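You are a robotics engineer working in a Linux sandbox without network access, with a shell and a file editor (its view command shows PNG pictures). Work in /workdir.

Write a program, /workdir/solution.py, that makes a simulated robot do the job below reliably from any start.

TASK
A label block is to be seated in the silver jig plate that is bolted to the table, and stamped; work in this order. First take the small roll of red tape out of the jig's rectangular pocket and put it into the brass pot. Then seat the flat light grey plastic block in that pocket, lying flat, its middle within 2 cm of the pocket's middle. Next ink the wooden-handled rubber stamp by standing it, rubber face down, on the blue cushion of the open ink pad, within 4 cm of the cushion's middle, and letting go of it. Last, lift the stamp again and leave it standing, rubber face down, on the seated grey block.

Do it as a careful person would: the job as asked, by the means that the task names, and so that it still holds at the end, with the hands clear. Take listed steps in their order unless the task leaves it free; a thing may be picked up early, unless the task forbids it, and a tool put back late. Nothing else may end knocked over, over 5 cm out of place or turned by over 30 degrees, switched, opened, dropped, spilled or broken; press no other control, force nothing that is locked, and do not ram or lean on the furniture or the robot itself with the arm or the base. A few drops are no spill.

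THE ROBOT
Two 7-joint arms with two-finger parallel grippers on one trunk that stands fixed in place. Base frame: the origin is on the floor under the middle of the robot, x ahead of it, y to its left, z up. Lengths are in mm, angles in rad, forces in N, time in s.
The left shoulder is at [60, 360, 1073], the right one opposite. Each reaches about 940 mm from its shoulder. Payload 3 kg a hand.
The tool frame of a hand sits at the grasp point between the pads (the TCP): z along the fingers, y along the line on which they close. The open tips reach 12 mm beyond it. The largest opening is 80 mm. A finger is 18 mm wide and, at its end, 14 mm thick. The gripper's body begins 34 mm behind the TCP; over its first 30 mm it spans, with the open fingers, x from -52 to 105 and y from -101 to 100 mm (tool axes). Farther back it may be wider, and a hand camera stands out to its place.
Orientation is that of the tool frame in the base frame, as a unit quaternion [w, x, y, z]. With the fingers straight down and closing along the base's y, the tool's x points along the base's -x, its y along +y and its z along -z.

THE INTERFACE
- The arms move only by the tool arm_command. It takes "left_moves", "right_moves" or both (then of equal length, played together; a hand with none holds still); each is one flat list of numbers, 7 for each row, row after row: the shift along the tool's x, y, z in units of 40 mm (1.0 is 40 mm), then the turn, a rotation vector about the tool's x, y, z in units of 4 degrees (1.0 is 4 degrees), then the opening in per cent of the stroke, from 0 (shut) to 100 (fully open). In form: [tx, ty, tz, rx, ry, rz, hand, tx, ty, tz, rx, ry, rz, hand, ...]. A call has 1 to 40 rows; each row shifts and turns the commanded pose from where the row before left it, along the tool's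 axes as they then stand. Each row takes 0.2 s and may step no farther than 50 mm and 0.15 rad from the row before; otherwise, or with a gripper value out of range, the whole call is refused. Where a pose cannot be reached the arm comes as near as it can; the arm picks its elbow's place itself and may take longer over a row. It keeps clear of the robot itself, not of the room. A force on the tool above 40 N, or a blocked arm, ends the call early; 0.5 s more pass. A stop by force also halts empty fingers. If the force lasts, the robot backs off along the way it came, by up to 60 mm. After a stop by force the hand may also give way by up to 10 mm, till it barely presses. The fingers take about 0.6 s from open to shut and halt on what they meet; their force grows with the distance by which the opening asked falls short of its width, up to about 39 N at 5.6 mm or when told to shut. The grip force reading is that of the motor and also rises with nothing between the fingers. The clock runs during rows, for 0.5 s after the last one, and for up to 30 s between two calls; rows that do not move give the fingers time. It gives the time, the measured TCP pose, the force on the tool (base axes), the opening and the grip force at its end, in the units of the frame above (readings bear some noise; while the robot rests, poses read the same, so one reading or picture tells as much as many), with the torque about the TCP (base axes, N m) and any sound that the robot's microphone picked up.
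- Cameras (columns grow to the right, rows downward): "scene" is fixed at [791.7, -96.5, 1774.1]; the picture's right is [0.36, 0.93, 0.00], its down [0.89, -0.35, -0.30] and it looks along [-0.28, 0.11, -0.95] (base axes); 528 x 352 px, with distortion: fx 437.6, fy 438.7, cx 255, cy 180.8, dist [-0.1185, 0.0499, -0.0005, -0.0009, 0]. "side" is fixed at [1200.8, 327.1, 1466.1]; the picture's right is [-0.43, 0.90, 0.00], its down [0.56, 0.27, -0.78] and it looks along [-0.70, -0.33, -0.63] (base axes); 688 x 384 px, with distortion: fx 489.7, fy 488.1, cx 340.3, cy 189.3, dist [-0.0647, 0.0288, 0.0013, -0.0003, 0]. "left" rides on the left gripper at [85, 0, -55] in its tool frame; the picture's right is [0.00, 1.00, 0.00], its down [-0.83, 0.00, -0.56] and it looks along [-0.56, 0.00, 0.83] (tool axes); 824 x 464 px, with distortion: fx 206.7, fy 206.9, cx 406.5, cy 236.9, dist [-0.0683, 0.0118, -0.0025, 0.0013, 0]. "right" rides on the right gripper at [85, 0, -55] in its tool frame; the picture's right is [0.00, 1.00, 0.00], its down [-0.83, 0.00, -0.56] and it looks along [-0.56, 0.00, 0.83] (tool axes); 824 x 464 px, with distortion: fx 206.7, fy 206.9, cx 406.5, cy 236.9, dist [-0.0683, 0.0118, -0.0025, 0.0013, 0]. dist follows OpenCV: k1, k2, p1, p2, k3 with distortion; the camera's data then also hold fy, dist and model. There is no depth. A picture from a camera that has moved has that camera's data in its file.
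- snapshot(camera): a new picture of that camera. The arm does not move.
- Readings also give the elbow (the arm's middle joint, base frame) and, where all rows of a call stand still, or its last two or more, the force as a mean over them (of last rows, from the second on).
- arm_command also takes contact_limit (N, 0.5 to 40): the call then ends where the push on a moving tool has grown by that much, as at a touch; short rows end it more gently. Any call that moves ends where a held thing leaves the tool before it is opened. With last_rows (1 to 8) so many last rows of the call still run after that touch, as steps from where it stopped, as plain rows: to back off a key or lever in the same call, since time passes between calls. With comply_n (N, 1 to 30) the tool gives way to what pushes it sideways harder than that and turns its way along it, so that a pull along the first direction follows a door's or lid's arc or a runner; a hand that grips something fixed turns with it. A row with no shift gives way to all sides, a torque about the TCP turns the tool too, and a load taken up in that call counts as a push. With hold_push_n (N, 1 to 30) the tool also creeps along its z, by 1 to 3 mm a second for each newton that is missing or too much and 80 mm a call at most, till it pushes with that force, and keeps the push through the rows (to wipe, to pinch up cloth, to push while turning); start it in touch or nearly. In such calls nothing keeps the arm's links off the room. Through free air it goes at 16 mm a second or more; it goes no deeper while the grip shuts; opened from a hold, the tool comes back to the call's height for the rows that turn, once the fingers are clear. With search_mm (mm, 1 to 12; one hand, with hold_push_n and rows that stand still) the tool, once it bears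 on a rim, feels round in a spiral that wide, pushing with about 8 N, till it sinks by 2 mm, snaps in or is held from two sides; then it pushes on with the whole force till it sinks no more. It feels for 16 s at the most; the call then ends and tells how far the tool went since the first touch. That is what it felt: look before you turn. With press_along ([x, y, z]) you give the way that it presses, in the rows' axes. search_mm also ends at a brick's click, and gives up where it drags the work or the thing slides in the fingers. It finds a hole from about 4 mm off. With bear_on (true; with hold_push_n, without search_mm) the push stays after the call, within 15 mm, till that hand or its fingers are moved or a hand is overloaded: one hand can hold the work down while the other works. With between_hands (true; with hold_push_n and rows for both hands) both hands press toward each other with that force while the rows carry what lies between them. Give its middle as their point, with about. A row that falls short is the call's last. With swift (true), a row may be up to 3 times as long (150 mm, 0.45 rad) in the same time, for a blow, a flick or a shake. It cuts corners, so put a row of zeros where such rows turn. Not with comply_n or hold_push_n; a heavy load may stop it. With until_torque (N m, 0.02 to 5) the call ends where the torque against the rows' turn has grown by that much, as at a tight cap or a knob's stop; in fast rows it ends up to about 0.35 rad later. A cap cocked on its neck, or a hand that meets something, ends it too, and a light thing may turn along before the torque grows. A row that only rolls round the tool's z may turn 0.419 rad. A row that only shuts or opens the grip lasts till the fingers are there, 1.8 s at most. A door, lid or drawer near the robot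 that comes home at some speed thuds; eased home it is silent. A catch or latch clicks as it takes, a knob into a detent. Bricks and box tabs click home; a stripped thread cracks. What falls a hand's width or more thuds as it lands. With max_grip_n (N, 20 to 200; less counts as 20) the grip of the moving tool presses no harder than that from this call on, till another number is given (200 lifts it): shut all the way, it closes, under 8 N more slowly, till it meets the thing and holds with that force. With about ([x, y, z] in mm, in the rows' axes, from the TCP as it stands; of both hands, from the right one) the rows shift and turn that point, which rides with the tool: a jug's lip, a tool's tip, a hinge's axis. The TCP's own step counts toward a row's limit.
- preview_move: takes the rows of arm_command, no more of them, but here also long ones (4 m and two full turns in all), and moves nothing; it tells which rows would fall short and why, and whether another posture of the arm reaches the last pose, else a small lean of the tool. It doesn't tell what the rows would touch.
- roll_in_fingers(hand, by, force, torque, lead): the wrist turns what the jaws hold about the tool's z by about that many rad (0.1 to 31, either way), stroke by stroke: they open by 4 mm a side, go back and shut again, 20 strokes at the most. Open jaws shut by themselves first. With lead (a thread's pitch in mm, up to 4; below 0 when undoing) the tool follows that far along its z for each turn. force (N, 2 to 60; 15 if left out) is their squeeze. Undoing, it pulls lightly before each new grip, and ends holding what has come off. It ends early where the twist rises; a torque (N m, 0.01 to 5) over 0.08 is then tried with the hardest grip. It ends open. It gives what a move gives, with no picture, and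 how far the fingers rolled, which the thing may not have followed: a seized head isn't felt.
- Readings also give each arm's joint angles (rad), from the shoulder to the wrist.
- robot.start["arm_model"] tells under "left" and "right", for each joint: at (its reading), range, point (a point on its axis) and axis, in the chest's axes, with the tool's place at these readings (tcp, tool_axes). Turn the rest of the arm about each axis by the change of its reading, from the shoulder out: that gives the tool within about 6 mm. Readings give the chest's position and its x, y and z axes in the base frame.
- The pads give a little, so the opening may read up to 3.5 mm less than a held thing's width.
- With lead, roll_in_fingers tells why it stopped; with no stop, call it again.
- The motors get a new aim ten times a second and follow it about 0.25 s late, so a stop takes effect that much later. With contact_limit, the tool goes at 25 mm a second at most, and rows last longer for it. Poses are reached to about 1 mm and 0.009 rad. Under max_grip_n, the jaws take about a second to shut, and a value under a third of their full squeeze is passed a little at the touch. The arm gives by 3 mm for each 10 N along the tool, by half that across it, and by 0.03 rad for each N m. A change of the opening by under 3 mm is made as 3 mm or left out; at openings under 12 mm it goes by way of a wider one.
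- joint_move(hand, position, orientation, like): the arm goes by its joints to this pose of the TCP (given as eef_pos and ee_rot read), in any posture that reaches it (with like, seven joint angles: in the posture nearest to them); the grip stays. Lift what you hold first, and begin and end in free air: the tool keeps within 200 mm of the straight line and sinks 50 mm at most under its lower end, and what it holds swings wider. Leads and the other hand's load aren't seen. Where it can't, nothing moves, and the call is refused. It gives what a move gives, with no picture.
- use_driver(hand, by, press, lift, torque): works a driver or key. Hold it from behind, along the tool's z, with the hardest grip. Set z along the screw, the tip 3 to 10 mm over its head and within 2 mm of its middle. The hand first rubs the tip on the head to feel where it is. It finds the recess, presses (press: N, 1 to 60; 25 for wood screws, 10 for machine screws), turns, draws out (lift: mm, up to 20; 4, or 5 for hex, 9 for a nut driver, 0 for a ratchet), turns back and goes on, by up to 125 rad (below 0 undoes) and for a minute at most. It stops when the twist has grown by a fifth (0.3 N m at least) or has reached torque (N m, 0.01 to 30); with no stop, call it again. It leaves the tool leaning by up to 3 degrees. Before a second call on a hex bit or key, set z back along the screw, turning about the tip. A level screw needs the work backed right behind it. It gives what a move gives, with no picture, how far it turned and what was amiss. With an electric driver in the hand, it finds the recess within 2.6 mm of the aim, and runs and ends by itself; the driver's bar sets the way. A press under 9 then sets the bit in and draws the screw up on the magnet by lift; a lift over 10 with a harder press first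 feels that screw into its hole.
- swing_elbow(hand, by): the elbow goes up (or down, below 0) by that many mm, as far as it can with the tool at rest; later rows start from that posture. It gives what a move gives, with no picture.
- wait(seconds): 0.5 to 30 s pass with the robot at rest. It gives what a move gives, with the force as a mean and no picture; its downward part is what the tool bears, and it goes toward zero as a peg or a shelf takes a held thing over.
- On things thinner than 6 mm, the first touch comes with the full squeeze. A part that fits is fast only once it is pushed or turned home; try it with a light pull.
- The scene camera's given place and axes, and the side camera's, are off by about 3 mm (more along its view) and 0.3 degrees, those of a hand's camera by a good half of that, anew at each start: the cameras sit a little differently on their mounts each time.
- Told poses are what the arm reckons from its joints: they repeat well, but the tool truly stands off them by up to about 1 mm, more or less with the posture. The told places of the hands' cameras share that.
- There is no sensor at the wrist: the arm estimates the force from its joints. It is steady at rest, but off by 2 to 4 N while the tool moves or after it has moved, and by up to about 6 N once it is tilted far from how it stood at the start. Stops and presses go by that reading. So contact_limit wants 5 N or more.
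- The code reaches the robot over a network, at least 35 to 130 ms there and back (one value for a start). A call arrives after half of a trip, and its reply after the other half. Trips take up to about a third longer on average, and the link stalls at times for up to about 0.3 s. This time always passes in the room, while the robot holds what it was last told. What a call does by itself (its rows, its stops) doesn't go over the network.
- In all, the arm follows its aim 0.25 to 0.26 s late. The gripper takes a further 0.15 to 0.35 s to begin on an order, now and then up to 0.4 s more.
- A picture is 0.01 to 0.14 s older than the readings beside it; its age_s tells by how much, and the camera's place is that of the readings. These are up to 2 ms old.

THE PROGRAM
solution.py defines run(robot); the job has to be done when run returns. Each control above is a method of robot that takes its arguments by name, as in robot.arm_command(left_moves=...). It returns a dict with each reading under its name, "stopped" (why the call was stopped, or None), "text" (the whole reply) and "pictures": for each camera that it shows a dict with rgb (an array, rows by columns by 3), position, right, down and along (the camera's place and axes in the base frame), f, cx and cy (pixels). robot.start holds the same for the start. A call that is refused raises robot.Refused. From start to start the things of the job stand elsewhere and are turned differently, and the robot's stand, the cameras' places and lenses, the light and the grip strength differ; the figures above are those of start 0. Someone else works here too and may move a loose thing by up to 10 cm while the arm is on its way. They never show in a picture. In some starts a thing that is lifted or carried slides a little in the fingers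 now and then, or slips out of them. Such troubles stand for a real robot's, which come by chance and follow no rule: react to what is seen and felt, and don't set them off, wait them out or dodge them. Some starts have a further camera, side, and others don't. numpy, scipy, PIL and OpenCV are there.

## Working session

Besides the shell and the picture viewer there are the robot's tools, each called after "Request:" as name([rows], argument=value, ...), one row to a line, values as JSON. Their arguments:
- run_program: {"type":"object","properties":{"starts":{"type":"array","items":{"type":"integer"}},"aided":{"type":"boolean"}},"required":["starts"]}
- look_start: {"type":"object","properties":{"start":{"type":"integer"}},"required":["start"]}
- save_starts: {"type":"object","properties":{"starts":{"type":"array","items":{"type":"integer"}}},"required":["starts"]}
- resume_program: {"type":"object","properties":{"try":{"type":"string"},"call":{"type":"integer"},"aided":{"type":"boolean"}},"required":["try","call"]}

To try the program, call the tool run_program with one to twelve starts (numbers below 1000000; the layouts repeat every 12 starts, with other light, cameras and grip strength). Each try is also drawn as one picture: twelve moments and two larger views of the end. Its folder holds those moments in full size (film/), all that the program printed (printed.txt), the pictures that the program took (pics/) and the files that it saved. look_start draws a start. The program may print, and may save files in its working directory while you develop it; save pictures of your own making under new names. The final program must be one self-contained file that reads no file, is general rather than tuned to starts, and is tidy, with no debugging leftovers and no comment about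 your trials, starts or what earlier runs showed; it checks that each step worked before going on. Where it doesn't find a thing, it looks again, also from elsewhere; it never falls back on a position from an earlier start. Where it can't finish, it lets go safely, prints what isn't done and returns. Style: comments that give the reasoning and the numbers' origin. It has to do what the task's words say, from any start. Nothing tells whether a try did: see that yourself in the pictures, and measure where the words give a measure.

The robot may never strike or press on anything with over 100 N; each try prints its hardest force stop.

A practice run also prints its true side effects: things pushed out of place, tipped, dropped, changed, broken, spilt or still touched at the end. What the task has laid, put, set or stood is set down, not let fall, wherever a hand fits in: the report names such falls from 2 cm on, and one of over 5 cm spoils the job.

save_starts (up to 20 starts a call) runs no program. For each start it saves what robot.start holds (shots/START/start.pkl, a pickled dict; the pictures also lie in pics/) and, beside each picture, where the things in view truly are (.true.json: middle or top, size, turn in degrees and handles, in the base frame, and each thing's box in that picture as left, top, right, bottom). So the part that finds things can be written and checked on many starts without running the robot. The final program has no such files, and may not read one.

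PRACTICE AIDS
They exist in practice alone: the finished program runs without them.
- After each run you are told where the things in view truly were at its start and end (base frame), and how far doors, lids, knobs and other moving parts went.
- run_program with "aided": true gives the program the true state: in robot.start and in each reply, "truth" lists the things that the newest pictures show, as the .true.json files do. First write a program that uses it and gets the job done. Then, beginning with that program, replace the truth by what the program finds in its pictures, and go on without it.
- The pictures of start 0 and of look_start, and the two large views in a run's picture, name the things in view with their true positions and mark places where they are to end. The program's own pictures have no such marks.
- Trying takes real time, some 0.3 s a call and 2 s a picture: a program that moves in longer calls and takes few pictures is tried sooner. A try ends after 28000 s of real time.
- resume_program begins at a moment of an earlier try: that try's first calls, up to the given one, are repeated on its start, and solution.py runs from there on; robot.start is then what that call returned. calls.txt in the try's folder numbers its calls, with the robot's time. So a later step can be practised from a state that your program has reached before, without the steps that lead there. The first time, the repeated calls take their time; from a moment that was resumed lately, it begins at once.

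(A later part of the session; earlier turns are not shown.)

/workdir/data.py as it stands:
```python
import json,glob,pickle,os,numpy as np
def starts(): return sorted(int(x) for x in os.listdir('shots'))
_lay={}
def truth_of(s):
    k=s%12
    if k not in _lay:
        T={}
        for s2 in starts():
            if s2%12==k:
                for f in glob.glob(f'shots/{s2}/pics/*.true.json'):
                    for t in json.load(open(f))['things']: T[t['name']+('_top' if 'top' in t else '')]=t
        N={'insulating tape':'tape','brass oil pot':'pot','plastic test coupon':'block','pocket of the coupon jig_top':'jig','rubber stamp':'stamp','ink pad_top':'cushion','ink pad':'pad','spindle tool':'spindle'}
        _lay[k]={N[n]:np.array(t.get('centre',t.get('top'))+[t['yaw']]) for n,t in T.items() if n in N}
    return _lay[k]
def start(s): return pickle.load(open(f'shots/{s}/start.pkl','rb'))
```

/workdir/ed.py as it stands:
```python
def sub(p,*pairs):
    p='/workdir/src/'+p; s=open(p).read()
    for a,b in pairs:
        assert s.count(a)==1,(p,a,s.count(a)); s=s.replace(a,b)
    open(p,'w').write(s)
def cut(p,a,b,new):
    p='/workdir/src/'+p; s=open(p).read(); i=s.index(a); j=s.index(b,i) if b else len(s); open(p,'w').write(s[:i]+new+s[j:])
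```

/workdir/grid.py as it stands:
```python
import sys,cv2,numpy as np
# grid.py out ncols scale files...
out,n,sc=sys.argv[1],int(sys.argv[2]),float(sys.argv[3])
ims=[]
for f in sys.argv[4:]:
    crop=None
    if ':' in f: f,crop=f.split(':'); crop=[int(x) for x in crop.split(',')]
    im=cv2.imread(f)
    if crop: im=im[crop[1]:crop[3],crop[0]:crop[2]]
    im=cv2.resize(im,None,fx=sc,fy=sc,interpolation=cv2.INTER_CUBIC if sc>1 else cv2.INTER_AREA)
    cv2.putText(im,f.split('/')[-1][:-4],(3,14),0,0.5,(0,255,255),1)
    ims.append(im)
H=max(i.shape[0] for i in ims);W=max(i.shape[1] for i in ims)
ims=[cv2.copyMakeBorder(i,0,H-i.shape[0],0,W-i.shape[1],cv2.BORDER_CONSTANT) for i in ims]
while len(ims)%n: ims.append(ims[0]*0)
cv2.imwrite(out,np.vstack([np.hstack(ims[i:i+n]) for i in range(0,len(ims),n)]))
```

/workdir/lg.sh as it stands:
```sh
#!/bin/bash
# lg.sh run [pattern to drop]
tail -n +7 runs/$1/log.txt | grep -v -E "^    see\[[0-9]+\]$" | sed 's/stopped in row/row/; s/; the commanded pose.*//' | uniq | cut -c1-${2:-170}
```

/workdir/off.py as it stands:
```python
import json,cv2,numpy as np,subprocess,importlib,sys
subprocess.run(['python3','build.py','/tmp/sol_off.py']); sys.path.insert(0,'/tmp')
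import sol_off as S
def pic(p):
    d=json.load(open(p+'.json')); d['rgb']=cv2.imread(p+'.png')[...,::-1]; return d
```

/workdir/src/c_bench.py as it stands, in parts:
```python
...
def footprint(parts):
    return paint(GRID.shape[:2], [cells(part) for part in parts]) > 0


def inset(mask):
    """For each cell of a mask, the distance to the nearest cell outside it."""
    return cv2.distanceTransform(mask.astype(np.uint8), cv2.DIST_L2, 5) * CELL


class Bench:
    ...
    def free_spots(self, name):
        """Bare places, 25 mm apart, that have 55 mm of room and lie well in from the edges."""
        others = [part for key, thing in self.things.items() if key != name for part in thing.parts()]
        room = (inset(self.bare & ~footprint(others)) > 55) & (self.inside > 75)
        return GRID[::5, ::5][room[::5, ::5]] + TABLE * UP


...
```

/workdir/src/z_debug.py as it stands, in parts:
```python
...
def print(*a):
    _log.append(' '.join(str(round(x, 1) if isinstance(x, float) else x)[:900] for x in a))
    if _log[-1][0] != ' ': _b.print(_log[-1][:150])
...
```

```bash
cd /workdir; python3 - <<'E'
import data,numpy as np
np.set_printoptions(precision=0,suppress=True,linewidth=200)
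for l in range(12):
    T=data.truth_of(l); j=T['jig']; a=np.radians(j[3]+90); inn=np.array([np.cos(a),np.sin(a)]); left=np.array([-inn[1],inn[0]])
    print(l, f"in {j[3]+90:.0f} jig {j[:2]}", *[f"{k} {np.array([(v[:2]-j[:2])@inn+110,(v[:2]-j[:2])@left])}" for k,v in T.items() if k in('block','pot','cushion','stamp','spindle')])
E
python3 grid.py /tmp/a.png 2 1.5 shots/5/pics/000_scene.png shots/4/pics/000_scene.png
```

```text
0 in 0 jig [ 660. -200.] pot [132. 335.] block [ 80. 186.] stamp [252. 283.] cushion [ 85. 488.] spindle [349. 573.]
1 in 0 jig [ 660. -250.] pot [264. 262.] block [ 36. 359.] stamp [187. 407.] cushion [ 70. 563.] spindle [349. 573.]
2 in 0 jig [ 660. -300.] pot [258. 195.] block [ 69. 390.] stamp [204. 398.] cushion [136. 563.] spindle [349. 573.]
3 in 0 jig [ 610. -250.] pot [165. 330.] block [ 75. 194.] stamp [273. 289.] cushion [ 17. 461.] spindle [349. 573.]
4 in 0 jig [ 710. -200.] pot [145. 397.] block [ 68. 233.] stamp [287. 191.] cushion [112. 507.] spindle [349. 573.]
5 in -45 jig [ 255. -608.] pot [209. 291.] block [ 38. 211.] stamp [302. 313.] cushion [ 29. 512.]
6 in 0 jig [ 610. -200.] pot [126. 347.] block [ 67. 148.] stamp [329. 302.] cushion [171. 646.] spindle [349. 573.]
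7 in 0 jig [ 710. -300.] pot [178. 360.] block [ 39. 186.] stamp [137. 239.] cushion [109. 492.] spindle [349. 573.]
8 in 0 jig [ 660. -250.] pot [120. 350.] block [ 47. 203.] stamp [304. 260.] cushion [146. 470.] spindle [349. 573.]
9 in 0 jig [ 660. -250.] pot [165. 381.] block [ 47. 367.] stamp [192. 168.] cushion [112. 524.] spindle [349. 573.]
10 in 0 jig [ 660. -250.] pot [ 84. 330.] block [ 62. 174.] stamp [321. 268.] cushion [111. 600.] spindle [349. 573.]
11 in 0 jig [ 710. -250.] pot [129. 420.] block [ 47. 187.] stamp [273. 241.] cushion [ 48. 526.] spindle [349. 573.]
```

View /tmp/a.png

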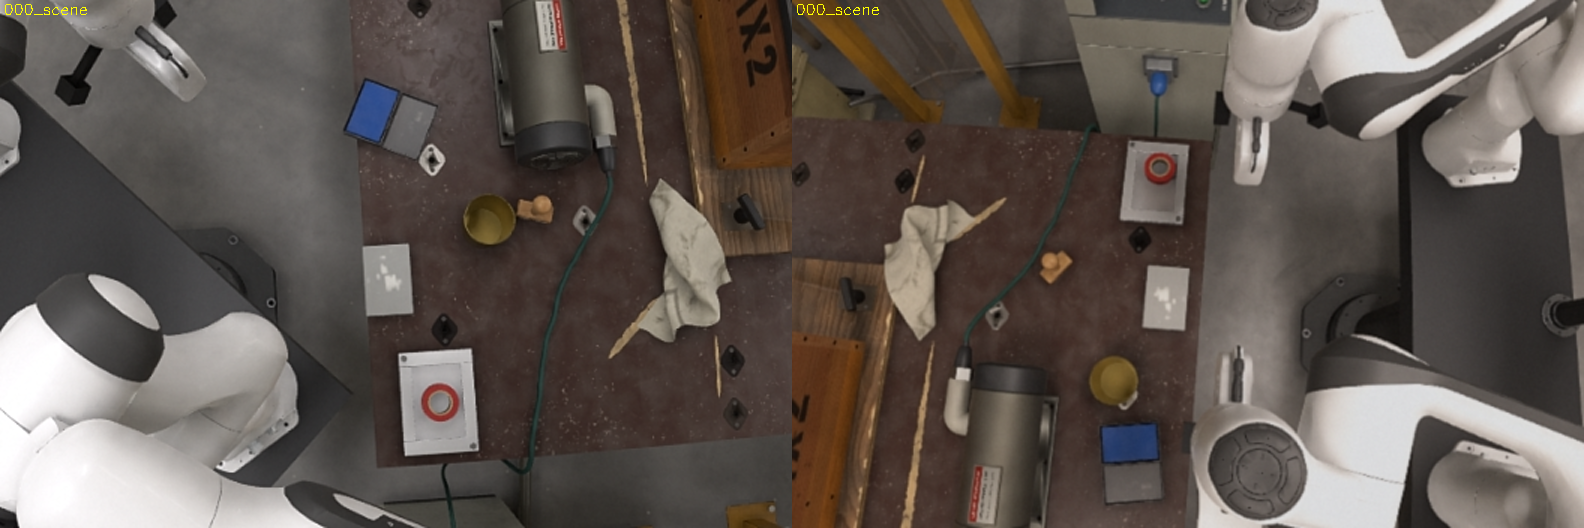

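```bash
cd /workdir; python3 t_plan.py 5:0 -v | cut -c1-170; grep -h "true" runs/0{18,19,20,21}_start*/log.txt | wc -l; ls runs | cut -d_ -f1 | uniq -c | tail -8; python3 - <<'E'
# moves of things that the robot did not make
import glob,re,numpy as np
for f in sorted(glob.glob('/workdir/runs/0[12]*_start*/log.txt')):
    last={}; ctx=''; L=open(f).read().split('\n'); acted=set()
    for l in L:
        if l.startswith('  > '):
            ctx=l[:40]
            if 'press' in l or 'scoop' in l: acted.add('block')
            if '> transfer' in l: cur=l.split()[4]
            if '> pick' in l: acted.add(cur)
        m=re.match(r'\s+true (\w+) \[(.*?)\] yaw (\S+)',l)
        if m:
            n=m[1]; p=np.array(m[2].split(),float)
            if n in last and n not in acted and np.linalg.norm(p-last[n][0])>12: print(f.split('/')[3],n,last[n],p,m[3],ctx)
            last[n]=(p,m[3]); acted.discard(n) if 0 else None
E
```

```text
5:0 All done. tR tR sR sR  press 2 hops 3 rows 570 link 31 cpu 12 trouble 0 
 pick tape right [ 254. -612.  811.   60.   30.    0.]
  down [] [ 450. -612.  873.  -90.  -60.    0.]
 pick tape right [ 443. -600.  836.    0.   15.    0.]
  down ['pot'] [ 530. -472.  932.    0.    0.   -0.]
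 press left [ 359. -414.  807.  -45.   30.    0.] -> [ 448. -291.  807.  -45.]
 scoop right -1 [ 442. -285.  780.]
 lay [ 255. -608.  853. -135.    0.   36.] [ 28.  12.   4. 155. -98.  63.  76.]
   end [-15.  10. -34. 136.   2.  71.  83.]
 press right [ 255. -608.  816.  105.   15.   -0.] -> [ 255. -608.  816.  105.]
 pick stamp right [ 612. -522.  840.   -0.    0.    0.]
  down ['pad'] [ 559. -189.  913.   82.    0.   -0.]
 pick stamp right [ 560. -189.  853.   75.   15.    0.]
  down ['jig', 'block'] [ 255. -607.  922.   99.   15.    0.]
All done.
334
      1 014
      3 015
      1 016
      1 017
      1 018
      1 019
      4 020
     12 021
012_start1 block (array([586., 109., 786.]), '-90') [568. 109. 786.] -90   > slide [48] t=70 [ 0. -8.]
012_start2 block (array([619.,  90., 786.]), '-90') [564.  89. 786.] -90   > slide [65] t=98 [ 0. -8.]
012_start3 block (array([575., -56., 786.]), '-90') [518. -56. 786.] -89   > slide [50] t=72 [ 0. -8.]
012_start4 block (array([668.,  33., 786.]), '-90') [616.  32. 786.] -90   > slide [60] t=95 [ 0. -8.]
016_start7 block (array([ 639., -114.,  786.]), '-90') [ 635. -102.  786.] -90 
016_start7 block (array([ 635., -102.,  786.]), '-90') [629. -89. 786.] -90 
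016_start7 block (array([629., -89., 786.]), '-90') [624. -76. 786.] -91 
016_start7 block (array([624., -76., 786.]), '-91') [619. -63. 786.] -91 
018_start7 block (array([616., -56., 786.]), '-91') [ 639. -112.  786.] -90 
018_start7 block (array([ 639., -112.,  786.]), '-90') [617. -57. 786.] -90 
018_start7 block (array([617., -57., 786.]), '-90') [ 639. -112.  786.] -90 
018_start7 block (array([ 639., -112.,  786.]), '-90') [617. -56. 786.] -91 
018_start7 block (array([617., -56., 786.]), '-91') [ 640. -113.  786.] -90 
018_start7 block (array([ 640., -113.,  786.]), '-90') [634. -99. 786.] -90 
019_start7 block (array([ 645., -117.,  786.]), '-90') [ 663. -142.  786.] -80 
019_start7 block (array([ 663., -142.,  786.]), '-80') [ 664. -102.  786.] -83 
019_start7 block (array([ 664., -102.,  786.]), '-83') [ 642. -112.  786.] -83 
021_start7 pot (array([778.,  60., 820.]), '51') [766.  50. 820.] 58   > set_down [47] t=79 left
```

```bash
cd /workdir; python3 - <<'E'
from ed import sub
sub('c_bench.py',
("""        \"\"\"Bare places, 25 mm apart, that have 55 mm of room and lie well in from the edges.\"\"\"
""","""        \"\"\"Bare places, 25 mm apart, that have room for the fingers and lie well in from the edges.\"\"\"
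"""),
("""        room = (inset(self.bare & ~footprint(others)) > 55) & (self.inside > 75)
""","""        room = (inset(self.bare & ~footprint(others)) > 37 + 2 * self.margin) & (self.inside > 57 + 2 * self.margin)
"""))
E
python3 build.py solution.py src/z_debug.py; python3 t_plan.py 4:6 | cut -c1-200
```

```text
4:6 Not done: putting the tape into the pot; tR  press 0 hops 1 rows 135 link 15 cpu 10 trouble 10 moved block [668.  33. 780.] [758.  25. 780.] A setback: no hand can take the tape on.
```

Request:
run_program(starts=[12,13,14,15,16,17,18,19,20,21,22,23], aided=true)

```text
start 12: the program ran to its end; ended at 232 s after 144 calls; force stops 0; side effects: none; picture: runs/022_start12/film.png
truly, at the start (base frame, mm): insulating tape middle [656.0, -194.0, 799.0], turned 28.0 degrees; brass oil pot middle [682.0, 135.0, 820.0], turned 138.0 degrees; plastic test coupon middle [630.0, -14.0, 786.0], turned -90.0 degrees; pocket of the coupon jig top [660.0, -200.0, 790.0], turned -90.0 degrees; rubber stamp middle [802.0, 83.0, 819.0], turned -7.0 degrees; ink pad top [635.0, 288.0, 794.0], turned 38.0 degrees; ink pad middle [612.0, 317.0, 788.0], turned 38.0 degrees; green start button middle [590.0, -585.0, 873.0], slid to -0.0 (shut 0.0, open 5.0); speed dial middle [720.0, -620.0, 874.0], turned to 90.0 degrees (shut 0.0, open 270.0); red stop button middle [590.0, -650.0, 873.0], slid to -0.0 (shut 0.0, open 5.0)
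truly, at the end (base frame, mm): insulating tape middle [682.0, 134.0, 815.0], turned 30.0 degrees; brass oil pot middle [682.0, 134.0, 820.0], turned 138.0 degrees; plastic test coupon middle [662.0, -200.0, 796.0], turned -90.0 degrees; pocket of the coupon jig top [660.0, -200.0, 790.0], turned -90.0 degrees; rubber stamp middle [658.0, -201.0, 841.0], turned -83.0 degrees; ink pad top [635.0, 288.0, 794.0], turned 38.0 degrees; red stop button middle [590.0, -650.0, 873.0], slid to -0.0 (shut 0.0, open 5.0); green start button middle [590.0, -585.0, 873.0], slid to -0.0 (shut 0.0, open 5.0); vacuum valve lever middle [595.0, -778.0, 889.0], turned to 0.0 degrees (shut 0.0, open 90.0)
truly, parts that move: green start button slides from 0 (shut) to 5 (open) mm: -0 at the start, -0 to -0 on the way, -0 at the end; speed dial turns from 0 (shut) to 270 (open) degrees: 90 at the start, 90 to 90 on the way, 90 at the end; red stop button slides from 0 (shut) to 5 (open) mm: -0 at the start, -0 to -0 on the way, -0 at the end; vacuum valve lever turns from 0 (shut) to 90 (open) degrees: 0 at the start, 0 to 0 on the way, 0 at the end; spindle shaft turns from 0 (shut) to 360 (open) degrees: 0 at the start, 0 to 0 on the way, 0 at the end
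All done.
END t 232.1 calls 144 cpu 36

start 13: the program ran to its end; ended at 235 s after 136 calls; force stops 0; side effects: none; picture: runs/022_start13/film.png
truly, at the start (base frame, mm): insulating tape middle [664.0, -252.0, 799.0], turned -23.0 degrees; brass oil pot middle [814.0, 12.0, 820.0], turned -179.0 degrees; plastic test coupon middle [586.0, 109.0, 786.0], turned -90.0 degrees; pocket of the coupon jig top [660.0, -250.0, 790.0], turned -90.0 degrees; rubber stamp middle [737.0, 157.0, 819.0], turned -64.0 degrees; ink pad top [620.0, 313.0, 794.0], turned -172.0 degrees; ink pad middle [625.0, 277.0, 788.0], turned -172.0 degrees
truly, at the end (base frame, mm): insulating tape middle [808.0, 10.0, 815.0], turned -151.0 degrees; brass oil pot middle [810.0, 11.0, 820.0], turned -179.0 degrees; plastic test coupon middle [662.0, -250.0, 796.0], turned -90.0 degrees; pocket of the coupon jig top [660.0, -250.0, 790.0], turned -90.0 degrees; rubber stamp middle [657.0, -247.0, 841.0], turned -92.0 degrees; ink pad top [620.0, 313.0, 794.0], turned -172.0 degrees; green start button middle [590.0, -635.0, 873.0], slid to -0.0 (shut 0.0, open 5.0); red stop button middle [590.0, -700.0, 873.0], slid to -0.0 (shut 0.0, open 5.0); vacuum valve lever middle [595.0, -828.0, 889.0], turned to 0.0 degrees (shut 0.0, open 90.0)
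truly, parts that move: green start button slides from 0 (shut) to 5 (open) mm: -0 at the start, -0 to -0 on the way, -0 at the end; red stop button slides from 0 (shut) to 5 (open) mm: -0 at the start, -0 to -0 on the way, -0 at the end; vacuum valve lever turns from 0 (shut) to 90 (open) degrees: 0 at the start, 0 to 0 on the way, 0 at the end; speed dial turns from 0 (shut) to 270 (open) degrees: 90 at the start, 90 to 90 on the way, 90 at the end
All done.
END t 234.8 calls 136 cpu 35

start 14: the program ran to its end; ended at 232 s after 145 calls; force stops 0; side effects: none; picture: runs/022_start14/film.png
truly, at the start (base frame, mm): insulating tape middle [667.0, -285.0, 799.0], turned 95.0 degrees; brass oil pot middle [808.0, -105.0, 820.0], turned -163.0 degrees; plastic test coupon middle [619.0, 90.0, 786.0], turned -90.0 degrees; pocket of the coupon jig top [660.0, -300.0, 790.0], turned -90.0 degrees; rubber stamp middle [754.0, 98.0, 819.0], turned -101.0 degrees; ink pad top [687.0, 263.0, 794.0], turned 67.0 degrees; ink pad middle [653.0, 277.0, 788.0], turned 67.0 degrees; spindle tool middle [899.0, 273.0, 849.0], turned 43.0 degrees; spindle shaft middle [878.0, 500.0, 854.0], turned to 0.0 degrees (shut 0.0, open 360.0); drill bit collet middle [878.0, 543.0, 854.0], turned 88.0 degrees; green start button middle [590.0, -685.0, 873.0], slid to -0.0 (shut 0.0, open 5.0)
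truly, at the end (base frame, mm): insulating tape middle [804.0, -105.0, 815.0], turned -179.0 degrees; brass oil pot middle [806.0, -105.0, 820.0], turned -163.0 degrees; plastic test coupon middle [661.0, -299.0, 796.0], turned -90.0 degrees; pocket of the coupon jig top [660.0, -300.0, 790.0], turned -90.0 degrees; rubber stamp middle [754.0, 98.0, 819.0], turned -101.0 degrees; ink pad top [687.0, 263.0, 794.0], turned 67.0 degrees; green start button middle [590.0, -685.0, 873.0], slid to -0.0 (shut 0.0, open 5.0); spindle plug middle [680.0, -584.0, 700.0], turned 180.0 degrees
truly, parts that move: spindle shaft turns from 0 (shut) to 360 (open) degrees: 0 at the start, 0 to 0 on the way, 0 at the end; green start button slides from 0 (shut) to 5 (open) mm: -0 at the start, -0 to -0 on the way, -0 at the end; red stop button slides from 0 (shut) to 5 (open) mm: -0 at the start, -0 to -0 on the way, -0 at the end; vacuum valve lever turns from 0 (shut) to 90 (open) degrees: 0 at the start, 0 to 0 on the way, 0 at the end; speed dial turns from 0 (shut) to 270 (open) degrees: 90 at the start, 90 to 90 on the way, 90 at the end
A setback: the right arm does not get through: no way leads there.
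A setback: the right arm does not get through: it cannot rise.
A setback: the right arm does not get through: it cannot rise.
A setback: the right arm does not get through: it cannot rise.
A setback: the right arm does not get through: it cannot rise.
A setback: the right arm does not get through: it cannot rise.
A setback: the right arm does not get through: it cannot rise.
A setback: the right arm does not get through: it cannot rise.
A setback: the right arm does not get through: it cannot rise.
A setback: the right arm does not get through: it cannot rise.
A setback: the right arm does not get through: it cannot rise.
Not done: seating the block in the jig; inking the stamp; standing the stamp on the block.
END t 231.5 calls 145 cpu 34

start 15: the program ran to its end; ended at 246 s after 140 calls; force stops 0; side effects: none; picture: runs/022_start15/film.png
truly, at the start (base frame, mm): insulating tape middle [609.0, -232.0, 799.0], turned -128.0 degrees; brass oil pot middle [665.0, 80.0, 820.0], turned -81.0 degrees; plastic test coupon middle [575.0, -56.0, 786.0], turned -90.0 degrees; pocket of the coupon jig top [610.0, -250.0, 790.0], turned -90.0 degrees; rubber stamp middle [773.0, 39.0, 819.0], turned -109.0 degrees; ink pad top [517.0, 211.0, 794.0], turned -87.0 degrees; ink pad middle [553.0, 213.0, 788.0], turned -87.0 degrees; spindle tool middle [849.0, 323.0, 849.0], turned 43.0 degrees
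truly, at the end (base frame, mm): insulating tape middle [665.0, 80.0, 815.0], turned -150.0 degrees; brass oil pot middle [665.0, 80.0, 820.0], turned -81.0 degrees; plastic test coupon middle [612.0, -250.0, 796.0], turned -90.0 degrees; pocket of the coupon jig top [610.0, -250.0, 790.0], turned -90.0 degrees; rubber stamp middle [616.0, -250.0, 841.0], turned -91.0 degrees; ink pad top [517.0, 211.0, 794.0], turned -87.0 degrees; green start button middle [540.0, -635.0, 873.0], slid to -0.0 (shut 0.0, open 5.0); red stop button middle [540.0, -700.0, 873.0], slid to -0.0 (shut 0.0, open 5.0); vacuum valve lever middle [545.0, -828.0, 889.0], turned to 0.0 degrees (shut 0.0, open 90.0); speed dial middle [670.0, -670.0, 874.0], turned to 90.0 degrees (shut 0.0, open 270.0)
truly, parts that move: green start button slides from 0 (shut) to 5 (open) mm: -0 at the start, -0 to -0 on the way, -0 at the end; red stop button slides from 0 (shut) to 5 (open) mm: -0 at the start, -0 to -0 on the way, -0 at the end; speed dial turns from 0 (shut) to 270 (open) degrees: 90 at the start, 90 to 90 on the way, 90 at the end; vacuum valve lever turns from 0 (shut) to 90 (open) degrees: 0 at the start, 0 to 0 on the way, 0 at the end
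All done.
END t 245.8 calls 140 cpu 33

start 16: the program ran to its end; ended at 297 s after 170 calls; force stops 0; side effects: none; picture: runs/022_start16/film.png
truly, at the start (base frame, mm): insulating tape middle [702.0, -226.0, 799.0], turned 136.0 degrees; brass oil pot middle [745.0, 197.0, 820.0], turned 11.0 degrees; plastic test coupon middle [668.0, 33.0, 786.0], turned -90.0 degrees; pocket of the coupon jig top [710.0, -200.0, 790.0], turned -90.0 degrees; rubber stamp middle [887.0, -9.0, 819.0], turned 52.0 degrees; ink pad top [712.0, 307.0, 794.0], turned 9.0 degrees; ink pad middle [706.0, 343.0, 788.0], turned 9.0 degrees
truly, at the end (base frame, mm): insulating tape middle [747.0, 198.0, 814.0], turned 75.0 degrees; brass oil pot middle [746.0, 197.0, 820.0], turned 11.0 degrees; plastic test coupon middle [712.0, -200.0, 796.0], turned -90.0 degrees; pocket of the coupon jig top [710.0, -200.0, 790.0], turned -90.0 degrees; rubber stamp middle [711.0, -200.0, 841.0], turned 91.0 degrees; ink pad top [712.0, 307.0, 794.0], turned 9.0 degrees; red stop button middle [640.0, -650.0, 873.0], slid to -0.0 (shut 0.0, open 5.0); green start button middle [640.0, -585.0, 873.0], slid to -0.0 (shut 0.0, open 5.0); vacuum valve lever middle [645.0, -778.0, 889.0], turned to 0.0 degrees (shut 0.0, open 90.0)
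truly, parts that move: red stop button slides from 0 (shut) to 5 (open) mm: -0 at the start, -0 to -0 on the way, -0 at the end; green start button slides from 0 (shut) to 5 (open) mm: -0 at the start, -0 to -0 on the way, -0 at the end; vacuum valve lever turns from 0 (shut) to 90 (open) degrees: 0 at the start, 0 to 0 on the way, 0 at the end; speed dial turns from 0 (shut) to 270 (open) degrees: 90 at the start, 90 to 90 on the way, 90 at the end
All done.
END t 296.6 calls 170 cpu 43

start 17: the program ran to its end; ended at 308 s after 178 calls; force stops 0; side effects: none; picture: runs/022_start17/film.png
truly, at the start (base frame, mm): insulating tape middle [256.0, -609.0, 799.0], turned 52.0 degrees; brass oil pot middle [531.0, -472.0, 820.0], turned -46.0 degrees; plastic test coupon middle [353.0, -408.0, 786.0], turned -135.0 degrees; pocket of the coupon jig top [255.0, -608.0, 790.0], turned -135.0 degrees; rubber stamp middle [612.0, -522.0, 819.0], turned -61.0 degrees; ink pad top [560.0, -189.0, 794.0], turned -159.0 degrees; green start button middle [-67.0, -831.0, 873.0], slid to -0.0 (shut 0.0, open 5.0); speed dial middle [0.0, -948.0, 874.0], turned to 90.0 degrees (shut 0.0, open 270.0); red stop button middle [-113.0, -877.0, 873.0], slid to -0.0 (shut 0.0, open 5.0); ink pad middle [573.0, -223.0, 788.0], turned -159.0 degrees; vacuum pump switch middle [-99.0, -1047.0, 877.0], turned to 0.0 degrees (shut 0.0, open 90.0); vacuum valve lever middle [-200.0, -971.0, 889.0], turned to 0.0 degrees (shut 0.0, open 90.0); spindle plug middle [68.0, -823.0, 700.0], turned 135.0 degrees
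truly, at the end (base frame, mm): insulating tape middle [534.0, -473.0, 815.0], turned -180.0 degrees; brass oil pot middle [531.0, -472.0, 820.0], turned -46.0 degrees; plastic test coupon middle [254.0, -606.0, 796.0], turned 45.0 degrees; pocket of the coupon jig top [255.0, -608.0, 790.0], turned -135.0 degrees; rubber stamp middle [257.0, -608.0, 841.0], turned -134.0 degrees; ink pad top [576.0, -176.0, 794.0], turned -142.0 degrees; green start button middle [-67.0, -831.0, 873.0], slid to -0.0 (shut 0.0, open 5.0); speed dial middle [0.0, -948.0, 874.0], turned to 90.0 degrees (shut 0.0, open 270.0); red stop button middle [-113.0, -877.0, 873.0], slid to -0.0 (shut 0.0, open 5.0); vacuum pump switch middle [-99.0, -1047.0, 877.0], turned to 0.0 degrees (shut 0.0, open 90.0); vacuum valve lever middle [-200.0, -971.0, 889.0], turned to 0.0 degrees (shut 0.0, open 90.0)
truly, parts that move: green start button slides from 0 (shut) to 5 (open) mm: -0 at the start, -0 to -0 on the way, -0 at the end; speed dial turns from 0 (shut) to 270 (open) degrees: 90 at the start, 90 to 90 on the way, 90 at the end; red stop button slides from 0 (shut) to 5 (open) mm: -0 at the start, -0 to -0 on the way, -0 at the end; vacuum pump switch turns from 0 (shut) to 90 (open) degrees: 0 at the start, 0 to 0 on the way, 0 at the end; vacuum valve lever turns from 0 (shut) to 90 (open) degrees: 0 at the start, 0 to 0 on the way, 0 at the end; spindle shaft turns from 0 (shut) to 360 (open) degrees: 0 at the start, 0 to 0 on the way, 0 at the end
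A setback: the stamp slipped out of the fingers.
All done.
END t 307.7 calls 178 cpu 47

start 18: the program ran to its end; ended at 251 s after 148 calls; force stops 0; side effects: none; picture: runs/022_start18/film.png
truly, at the start (base frame, mm): insulating tape middle [611.0, -208.0, 799.0], turned 176.0 degrees; brass oil pot middle [626.0, 147.0, 820.0], turned -98.0 degrees; plastic test coupon middle [567.0, -52.0, 786.0], turned -90.0 degrees; pocket of the coupon jig top [610.0, -200.0, 790.0], turned -90.0 degrees; rubber stamp middle [829.0, 102.0, 819.0], turned 112.0 degrees; ink pad top [671.0, 446.0, 794.0], turned 31.0 degrees; ink pad middle [653.0, 477.0, 788.0], turned 31.0 degrees; spindle tool middle [849.0, 373.0, 849.0], turned 43.0 degrees; green start button middle [540.0, -585.0, 873.0], slid to -0.0 (shut 0.0, open 5.0); spindle shaft middle [828.0, 600.0, 854.0], turned to 0.0 degrees (shut 0.0, open 360.0); drill bit collet middle [828.0, 643.0, 854.0], turned 88.0 degrees
truly, at the end (base frame, mm): insulating tape middle [628.0, 146.0, 814.0], turned 150.0 degrees; brass oil pot middle [626.0, 147.0, 820.0], turned -98.0 degrees; plastic test coupon middle [612.0, -201.0, 796.0], turned -90.0 degrees; pocket of the coupon jig top [610.0, -200.0, 790.0], turned -90.0 degrees; rubber stamp middle [612.0, -201.0, 841.0], turned 90.0 degrees; ink pad top [671.0, 446.0, 794.0], turned 31.0 degrees; red stop button middle [540.0, -650.0, 873.0], slid to -0.0 (shut 0.0, open 5.0); green start button middle [540.0, -585.0, 873.0], slid to -0.0 (shut 0.0, open 5.0); vacuum valve lever middle [545.0, -778.0, 889.0], turned to 0.0 degrees (shut 0.0, open 90.0); speed dial middle [670.0, -620.0, 874.0], turned to 90.0 degrees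 (shut 0.0, open 270.0); vacuum pump switch middle [670.0, -760.0, 877.0], turned to 0.0 degrees (shut 0.0, open 90.0)
truly, parts that move: green start button slides from 0 (shut) to 5 (open) mm: -0 at the start, -0 to -0 on the way, -0 at the end; spindle shaft turns from 0 (shut) to 360 (open) degrees: 0 at the start, 0 to 0 on the way, 0 at the end; red stop button slides from 0 (shut) to 5 (open) mm: -0 at the start, -0 to -0 on the way, -0 at the end; vacuum valve lever turns from 0 (shut) to 90 (open) degrees: 0 at the start, 0 to 0 on the way, 0 at the end; speed dial turns from 0 (shut) to 270 (open) degrees: 90 at the start, 90 to 90 on the way, 90 at the end; vacuum pump switch turns from 0 (shut) to 90 (open) degrees: 0 at the start, 0 to 0 on the way, 0 at the end
All done.
END t 251.2 calls 148 cpu 39

start 19: the program ran to its end; ended at 340 s after 191 calls; force stops 0; side effects: none; picture: runs/022_start19/film.png
truly, at the start (base frame, mm): insulating tape middle [708.0, -319.0, 799.0], turned 152.0 degrees; brass oil pot middle [778.0, 60.0, 820.0], turned 51.0 degrees; plastic test coupon middle [639.0, -114.0, 786.0], turned -90.0 degrees; pocket of the coupon jig top [710.0, -300.0, 790.0], turned -90.0 degrees; rubber stamp middle [737.0, -61.0, 819.0], turned -109.0 degrees; ink pad top [709.0, 192.0, 794.0], turned -20.0 degrees; ink pad middle [721.0, 226.0, 788.0], turned -20.0 degrees; spindle tool middle [949.0, 273.0, 849.0], turned 43.0 degrees
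truly, at the end (base frame, mm): insulating tape middle [776.0, 59.0, 815.0], turned -152.0 degrees; brass oil pot middle [775.0, 58.0, 820.0], turned 48.0 degrees; plastic test coupon middle [712.0, -300.0, 796.0], turned -90.0 degrees; pocket of the coupon jig top [710.0, -300.0, 790.0], turned -90.0 degrees; rubber stamp middle [711.0, -300.0, 841.0], turned 88.0 degrees; ink pad top [709.0, 192.0, 794.0], turned -20.0 degrees; green start button middle [640.0, -685.0, 873.0], slid to -0.0 (shut 0.0, open 5.0); red stop button middle [640.0, -750.0, 873.0], slid to -0.0 (shut 0.0, open 5.0)
truly, parts that move: green start button slides from 0 (shut) to 5 (open) mm: -0 at the start, -0 to -0 on the way, -0 at the end; red stop button slides from 0 (shut) to 5 (open) mm: -0 at the start, -0 to -0 on the way, -0 at the end; speed dial turns from 0 (shut) to 270 (open) degrees: 90 at the start, 90 to 90 on the way, 90 at the end; spindle shaft turns from 0 (shut) to 360 (open) degrees: 0 at the start, 0 to 0 on the way, 0 at the end
A setback: no hand can take the stamp on.
A setback: no hand can take the stamp on.
All done.
END t 340.2 calls 191 cpu 53

start 20: the program ran to its end; ended at 293 s after 186 calls; force stops 0; side effects: none; picture: runs/022_start20/film.png
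truly, at the start (base frame, mm): insulating tape middle [648.0, -246.0, 799.0], turned 135.0 degrees; brass oil pot middle [670.0, 100.0, 820.0], turned -90.0 degrees; plastic test coupon middle [597.0, -47.0, 786.0], turned -90.0 degrees; pocket of the coupon jig top [660.0, -250.0, 790.0], turned -90.0 degrees; rubber stamp middle [854.0, 10.0, 819.0], turned 4.0 degrees; ink pad top [696.0, 220.0, 794.0], turned 30.0 degrees; ink pad middle [678.0, 251.0, 788.0], turned 30.0 degrees
truly, at the end (base frame, mm): insulating tape middle [673.0, 100.0, 815.0], turned 30.0 degrees; brass oil pot middle [670.0, 100.0, 820.0], turned -90.0 degrees; plastic test coupon middle [662.0, -251.0, 796.0], turned -90.0 degrees; pocket of the coupon jig top [660.0, -250.0, 790.0], turned -90.0 degrees; rubber stamp middle [660.0, -250.0, 841.0], turned 93.0 degrees; ink pad top [696.0, 220.0, 794.0], turned 30.0 degrees; green start button middle [590.0, -635.0, 873.0], slid to -0.0 (shut 0.0, open 5.0); red stop button middle [590.0, -700.0, 873.0], slid to -0.0 (shut 0.0, open 5.0); vacuum valve lever middle [595.0, -828.0, 889.0], turned to 0.0 degrees (shut 0.0, open 90.0)
truly, parts that move: green start button slides from 0 (shut) to 5 (open) mm: -0 at the start, -0 to -0 on the way, -0 at the end; red stop button slides from 0 (shut) to 5 (open) mm: -0 at the start, -0 to -0 on the way, -0 at the end; vacuum valve lever turns from 0 (shut) to 90 (open) degrees: 0 at the start, 0 to 0 on the way, 0 at the end; speed dial turns from 0 (shut) to 270 (open) degrees: 90 at the start, 90 to 90 on the way, 90 at the end
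A setback: the stamp slipped out of the fingers.
All done.
END t 293.4 calls 186 cpu 42

start 21: the program ran to its end; ended at 267 s after 150 calls; force stops 0; side effects: none; picture: runs/022_start21/film.png
truly, at the start (base frame, mm): insulating tape middle [670.0, -281.0, 799.0], turned -109.0 degrees; brass oil pot middle [715.0, 131.0, 820.0], turned -9.0 degrees; plastic test coupon middle [597.0, 117.0, 786.0], turned -90.0 degrees; pocket of the coupon jig top [660.0, -250.0, 790.0], turned -90.0 degrees; rubber stamp middle [742.0, -82.0, 819.0], turned 130.0 degrees; ink pad top [662.0, 274.0, 794.0], turned -57.0 degrees; ink pad middle [692.0, 294.0, 788.0], turned -57.0 degrees; spindle tool middle [899.0, 323.0, 849.0], turned 43.0 degrees; green start button middle [590.0, -635.0, 873.0], slid to -0.0 (shut 0.0, open 5.0)
truly, at the end (base frame, mm): insulating tape middle [717.0, 131.0, 814.0], turned 30.0 degrees; brass oil pot middle [715.0, 131.0, 820.0], turned -9.0 degrees; plastic test coupon middle [662.0, -251.0, 796.0], turned -90.0 degrees; pocket of the coupon jig top [660.0, -250.0, 790.0], turned -90.0 degrees; rubber stamp middle [659.0, -251.0, 841.0], turned 91.0 degrees; ink pad top [662.0, 274.0, 794.0], turned -57.0 degrees; green start button middle [590.0, -635.0, 873.0], slid to -0.0 (shut 0.0, open 5.0); red stop button middle [590.0, -700.0, 873.0], slid to -0.0 (shut 0.0, open 5.0); vacuum valve lever middle [595.0, -828.0, 889.0], turned to 0.0 degrees (shut 0.0, open 90.0)
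truly, parts that move: green start button slides from 0 (shut) to 5 (open) mm: -0 at the start, -0 to -0 on the way, -0 at the end; red stop button slides from 0 (shut) to 5 (open) mm: -0 at the start, -0 to -0 on the way, -0 at the end; vacuum valve lever turns from 0 (shut) to 90 (open) degrees: 0 at the start, 0 to 0 on the way, 0 at the end; speed dial turns from 0 (shut) to 270 (open) degrees: 90 at the start, 90 to 90 on the way, 90 at the end; spindle shaft turns from 0 (shut) to 360 (open) degrees: 0 at the start, 0 to 0 on the way, 0 at the end
All done.
END t 267.3 calls 150 cpu 39

start 22: the program ran to its end; ended at 275 s after 162 calls; force stops 0; side effects: none; picture: runs/022_start22/film.png
truly, at the start (base frame, mm): insulating tape middle [660.0, -231.0, 799.0], turned -90.0 degrees; brass oil pot middle [634.0, 80.0, 820.0], turned -131.0 degrees; plastic test coupon middle [612.0, -76.0, 786.0], turned -90.0 degrees; pocket of the coupon jig top [660.0, -250.0, 790.0], turned -90.0 degrees; rubber stamp middle [871.0, 18.0, 819.0], turned -155.0 degrees; ink pad top [661.0, 350.0, 794.0], turned -159.0 degrees; ink pad middle [674.0, 316.0, 788.0], turned -159.0 degrees; green start button middle [590.0, -635.0, 873.0], slid to -0.0 (shut 0.0, open 5.0)
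truly, at the end (base frame, mm): insulating tape middle [637.0, 82.0, 815.0], turned -90.0 degrees; brass oil pot middle [635.0, 80.0, 820.0], turned -130.0 degrees; plastic test coupon middle [662.0, -250.0, 796.0], turned -90.0 degrees; pocket of the coupon jig top [660.0, -250.0, 790.0], turned -90.0 degrees; rubber stamp middle [662.0, -246.0, 841.0], turned -120.0 degrees; ink pad top [661.0, 350.0, 794.0], turned -159.0 degrees; green start button middle [590.0, -635.0, 873.0], slid to -0.0 (shut 0.0, open 5.0); red stop button middle [590.0, -700.0, 873.0], slid to -0.0 (shut 0.0, open 5.0); vacuum valve lever middle [595.0, -828.0, 889.0], turned to 0.0 degrees (shut 0.0, open 90.0)
truly, parts that move: green start button slides from 0 (shut) to 5 (open) mm: -0 at the start, -0 to -0 on the way, -0 at the end; red stop button slides from 0 (shut) to 5 (open) mm: -0 at the start, -0 to -0 on the way, -0 at the end; vacuum valve lever turns from 0 (shut) to 90 (open) degrees: 0 at the start, 0 to 0 on the way, 0 at the end; speed dial turns from 0 (shut) to 270 (open) degrees: 90 at the start, 90 to 90 on the way, 90 at the end; spindle shaft turns from 0 (shut) to 360 (open) degrees: 0 at the start, 0 to 0 on the way, 0 at the end
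All done.
END t 274.8 calls 162 cpu 41

start 23: the program ran to its end; ended at 229 s after 136 calls; force stops 0; side effects: none; picture: runs/022_start23/film.png
truly, at the start (base frame, mm): insulating tape middle [717.0, -239.0, 799.0], turned -150.0 degrees; brass oil pot middle [729.0, 170.0, 820.0], turned -166.0 degrees; plastic test coupon middle [647.0, -63.0, 786.0], turned -90.0 degrees; pocket of the coupon jig top [710.0, -250.0, 790.0], turned -90.0 degrees; rubber stamp middle [873.0, -9.0, 819.0], turned -127.0 degrees; ink pad top [648.0, 276.0, 794.0], turned 0.0 degrees; ink pad middle [648.0, 312.0, 788.0], turned 0.0 degrees; spindle tool middle [949.0, 323.0, 849.0], turned 43.0 degrees
truly, at the end (base frame, mm): insulating tape middle [728.0, 172.0, 815.0], turned 60.0 degrees; brass oil pot middle [728.0, 171.0, 820.0], turned -166.0 degrees; plastic test coupon middle [712.0, -251.0, 796.0], turned -90.0 degrees; pocket of the coupon jig top [710.0, -250.0, 790.0], turned -90.0 degrees; rubber stamp middle [709.0, -250.0, 841.0], turned -94.0 degrees; ink pad top [648.0, 276.0, 794.0], turned 0.0 degrees; green start button middle [640.0, -635.0, 873.0], slid to -0.0 (shut 0.0, open 5.0); red stop button middle [640.0, -700.0, 873.0], slid to -0.0 (shut 0.0, open 5.0); vacuum valve lever middle [645.0, -828.0, 889.0], turned to 0.0 degrees (shut 0.0, open 90.0)
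truly, parts that move: green start button slides from 0 (shut) to 5 (open) mm: -0 at the start, -0 to -0 on the way, -0 at the end; red stop button slides from 0 (shut) to 5 (open) mm: -0 at the start, -0 to -0 on the way, -0 at the end; vacuum valve lever turns from 0 (shut) to 90 (open) degrees: 0 at the start, 0 to 0 on the way, 0 at the end; speed dial turns from 0 (shut) to 270 (open) degrees: 90 at the start, 90 to 90 on the way, 90 at the end; spindle shaft turns from 0 (shut) to 360 (open) degrees: 0 at the start, 0 to 0 on the way, 0 at the end
All done.
END t 228.5 calls 136 cpu 34
```

```bash
cd /workdir; ./lg.sh 022_start14 | sed -n '24,62p'; echo; ./lg.sh 022_start17 | grep -n "" | sed -n '48,100p'; 
```

```text
    see[47] | tape e[ 3.7 -0.1] ±6 LYING
    see[50] | jig e[-0.1 -0.1] 0.1d ±6
    see[53] | block e[-1.  -0.1] 0.1d ±6
  > press [53] t=86 [562.7  89.9 780. ] 90.0
    see[56] | block e[-0.7 -0.1] 0.0d ±5
    touch [60] short by [-0.7  1.2  5.4]
    rub dz 0.4 by [-54.9  -1.2  -0. ]
      true block [563. 145. 786.] yaw -91 tilt 0  [65]
    see[65] | block e[-1.3 -0.8] 0.1d ±6
    see[68] | block e[-1.4 -0.4] -0.2d ±6
  > scoop [68] t=109 right -1
      hop right off 4
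A setback: the right arm does not get through: no way leads there.
  > survey [73] t=122
    see[76] | pad e[-3.1 -5.7] 0.1d ±14
    see[79] | block e[-1.  -0.7] -0.1d ±6
  > press [79] t=137 [563.3 104.3 780. ] 90.3
    see[82] | block e[-1.1 -0.2] -0.2d ±5
    touch [86] short by [ 0.1 -0.2  5.2]
    rub dz 0.2 by [  1.3 -40.1   1.9]
      true block [565. 111. 786.] yaw -90 tilt 0  [91]
    see[91] | block e[-0.8 -1. ] 0.2d ±6
  > scoop [91] t=155 right -1
      hop right off 5
  > lay [104] t=183 right [ 669.4 -300.1  857.3   90.1    0.    28. ]
    touch [107] short by [0.4 0.3 8.3]
  > settle_block [114] t=200
A setback: the right arm does not get through: it cannot rise.
  > survey [117] t=204
A setback: the right arm does not get through: it cannot rise.
  > survey [120] t=207
A setback: the right arm does not get through: it cannot rise.
  > survey [123] t=210
A setback: the right arm does not get through: it cannot rise.
  > survey [126] t=213
A setback: the right arm does not get through: it cannot rise.
  > survey [129] t=216
A setback: the right arm does not get through: it cannot rise.
  > survey [132] t=219

48:  > settle_block [111] t=190
49:      true block [ 254. -606.  796.] yaw 45 tilt 0  [114]
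50:    on jig [1. 4.] 0.0 err [-1.3  1.1]
51:  > press [114] t=192 [ 254.8 -608.4  790. ] 45.0
52:      hop right off 4
53:    touch [123] short by [-0.2 -0.7  5.3]
54:  > transfer [124] t=213 stamp pad
55:    see[127] | stamp e[2.7 0.4] 2.6d ±6
56:  > pick [128] t=220 right [ 614.7 -521.6  840.    15.     0.     0. ]
57:  > set_down [132] t=228 right
58:      true stamp [ 577. -180.  860.] yaw 33 tilt 2  [135]
59:    hold stamp  err [-1.   3.  -1.6] tilt 0 true 2
60:    see[135] | pad e[ 1.2 -2.6] -0.5d ±6
61:    touch [137] short by [ 0.2 -0.   5.3]
62:      true stamp [ 578. -182.  833.] yaw 33 tilt 0  [140]
63:    see[140] | stamp e[0.8 1.9] 0.4d ±6
64:  > transfer [140] t=239 stamp block
65:    see[143] | stamp e[1.  2.4] 1.0d ±6
66:  > pick [144] t=248 right [ 579.  -179.6  854.    90.    15.     0. ]
67:  > set_down [148] t=255 right
68:      STOP 150 row 14 (right hand): the held thing left the tool
69:A setback: the stamp slipped out of the fingers.
70:  > survey [152] t=261
71:      hop right off 0
72:      true stamp [ 446. -382.  819.] yaw 39 tilt 0  [157]
73:    see[157] | stamp e[-2.6 -8. ] 3.0d ±13
74:  > transfer [157] t=269 stamp block
75:    see[160] | stamp e[0.5 0.2] 0.6d ±6
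76:  > pick [161] t=281 right [ 446.5 -381.8  840.    90.   -15.     0. ]
77:  > set_down [165] t=288 right
78:      true stamp [ 256. -607.  864.] yaw -133 tilt 4  [168]
79:    hold stamp  err [-0.8 -1.2  3.2] tilt 0 true 4
80:    touch [170] short by [ 0.1 -1.  10.4]
81:      true stamp [ 257. -608.  841.] yaw -134 tilt 0  [173]
82:    see[173] | stamp e[-1.8  0.8] 1.6d ±6
83:  > survey [175] t=304
84:All done.
85:END t 307.7 calls 178 cpu 47
```

```bash
cd /workdir; ./lg.sh 022_start19 | tail -42 | head -30; echo; ./lg.sh 022_start20 | tail -48 | head -36
```

```text
      hop right off 2
    see[121] MISSING ['stamp']
    see[122] MISSING ['stamp']
    see[124] | stamp e[-24.5 105.4] -62.6d ±5 LYING
A setback: no hand can take the stamp on.
  > survey [126] t=217
    see[129] | stamp e[-1.9  2.8] 0.3d ±11 LYING
  > transfer [129] t=224 stamp pad
    see[132] | stamp e[2.2 1.2] 0.4d ±6 LYING
  > pick [133] t=237 right [803.8 -80.2 800.4 141.4 -15.    0. ]
  > set_down [137] t=244 right
      true stamp [648.  44. 820.] yaw 103 tilt 89  [140]
    hold stamp  err [-1.2 -0.2  1.2] tilt 89 true 89
    touch [142] short by [0.7 0.7 6.4]
      true stamp [648.  44. 796.] yaw 103 tilt 89  [145]
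    see[145] | stamp e[-4.4 -0.1] 0.1d ±6 LYING
  > transfer [145] t=256 stamp pad
      hop right off 3
    see[150] | stamp e[-2.7  1.4] -0.0d ±5 LYING
  > pick [151] t=269 right [618.5  39.2 801.3 193.  -45.    0. ]
  > set_down [155] t=276 right
      true stamp [707. 193. 856.] yaw -9 tilt 2  [158]
    hold stamp  err [ 0.  -1.1  2.3] tilt 0 true 2
    see[158] | pad e[-0.1 -1.9] 0.3d ±5
    touch [160] short by [-0.1  0.4  9.7]
      true stamp [710. 194. 833.] yaw -10 tilt 0  [163]
    see[163] | stamp e[0.6 3.4] 0.5d ±6
  > transfer [163] t=288 stamp block
      hop right off 1
    see[168] | stamp e[0.6 0.8] 1.9d ±5

    touch [100] short by [ 0.3 -0.6  5.5]
  > transfer [101] t=156 stamp pad
    see[104] | stamp e[ 1.  -0.3] -0.3d ±5
  > pick [105] t=162 right [855.    9.7 840.   15.   45.    0. ]
  > set_down [109] t=170 right
      STOP 111 row 3 (right hand): the held thing left the tool
A setback: the stamp slipped out of the fingers.
  > survey [113] t=174
      hop right off 0
      true stamp [841.  11. 819.] yaw 4 tilt 0  [118]
  > transfer [118] t=181 stamp pad
    see[121] | stamp e[0.1 0.5] -1.1d ±5
  > pick [122] t=193 left [841.1  11.5 840.  -60.   30.    0. ]
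  > set_down [126] t=200 left
      true stamp [693. 218. 856.] yaw 31 tilt 0  [129]
    hold stamp  err [-0.7  0.6  0.7] tilt 0 true 0
    see[129] | pad e[-3.9  1.6] -0.0d ±5
    touch [131] short by [ 0.1 -0.8  7.2]
      true stamp [693. 221. 833.] yaw 31 tilt 0  [134]
    see[134] | stamp e[-1.7  0.4] -0.7d ±6
  > transfer [134] t=209 stamp block
      hop left off 0
    see[139] | stamp e[ 0.  -0.8] -0.6d ±5
  > pick [140] t=221 left [693.  220.2 854.  -45.   45.    0. ]
  > set_down [144] t=228 left
      true stamp [ 658. -250.  865.] yaw 73 tilt 1  [147]
    hold stamp  err [1.5 0.1 0.3] tilt 0 true 1
    touch [149] short by [0.5 0.8 6.6]
      true stamp [ 658. -249.  841.] yaw 73 tilt 0  [152]
    see[152] MISSING ['stamp']
    see[153] | stamp e[ 272.5 -115.1] -71.7d ±15
  > transfer [153] t=240 stamp block
      hop left off 1
      hop right off 3
    see[162] MISSING ['stamp']
    see[163] | stamp e[-3.8  0.5] 3.7d ±13
```

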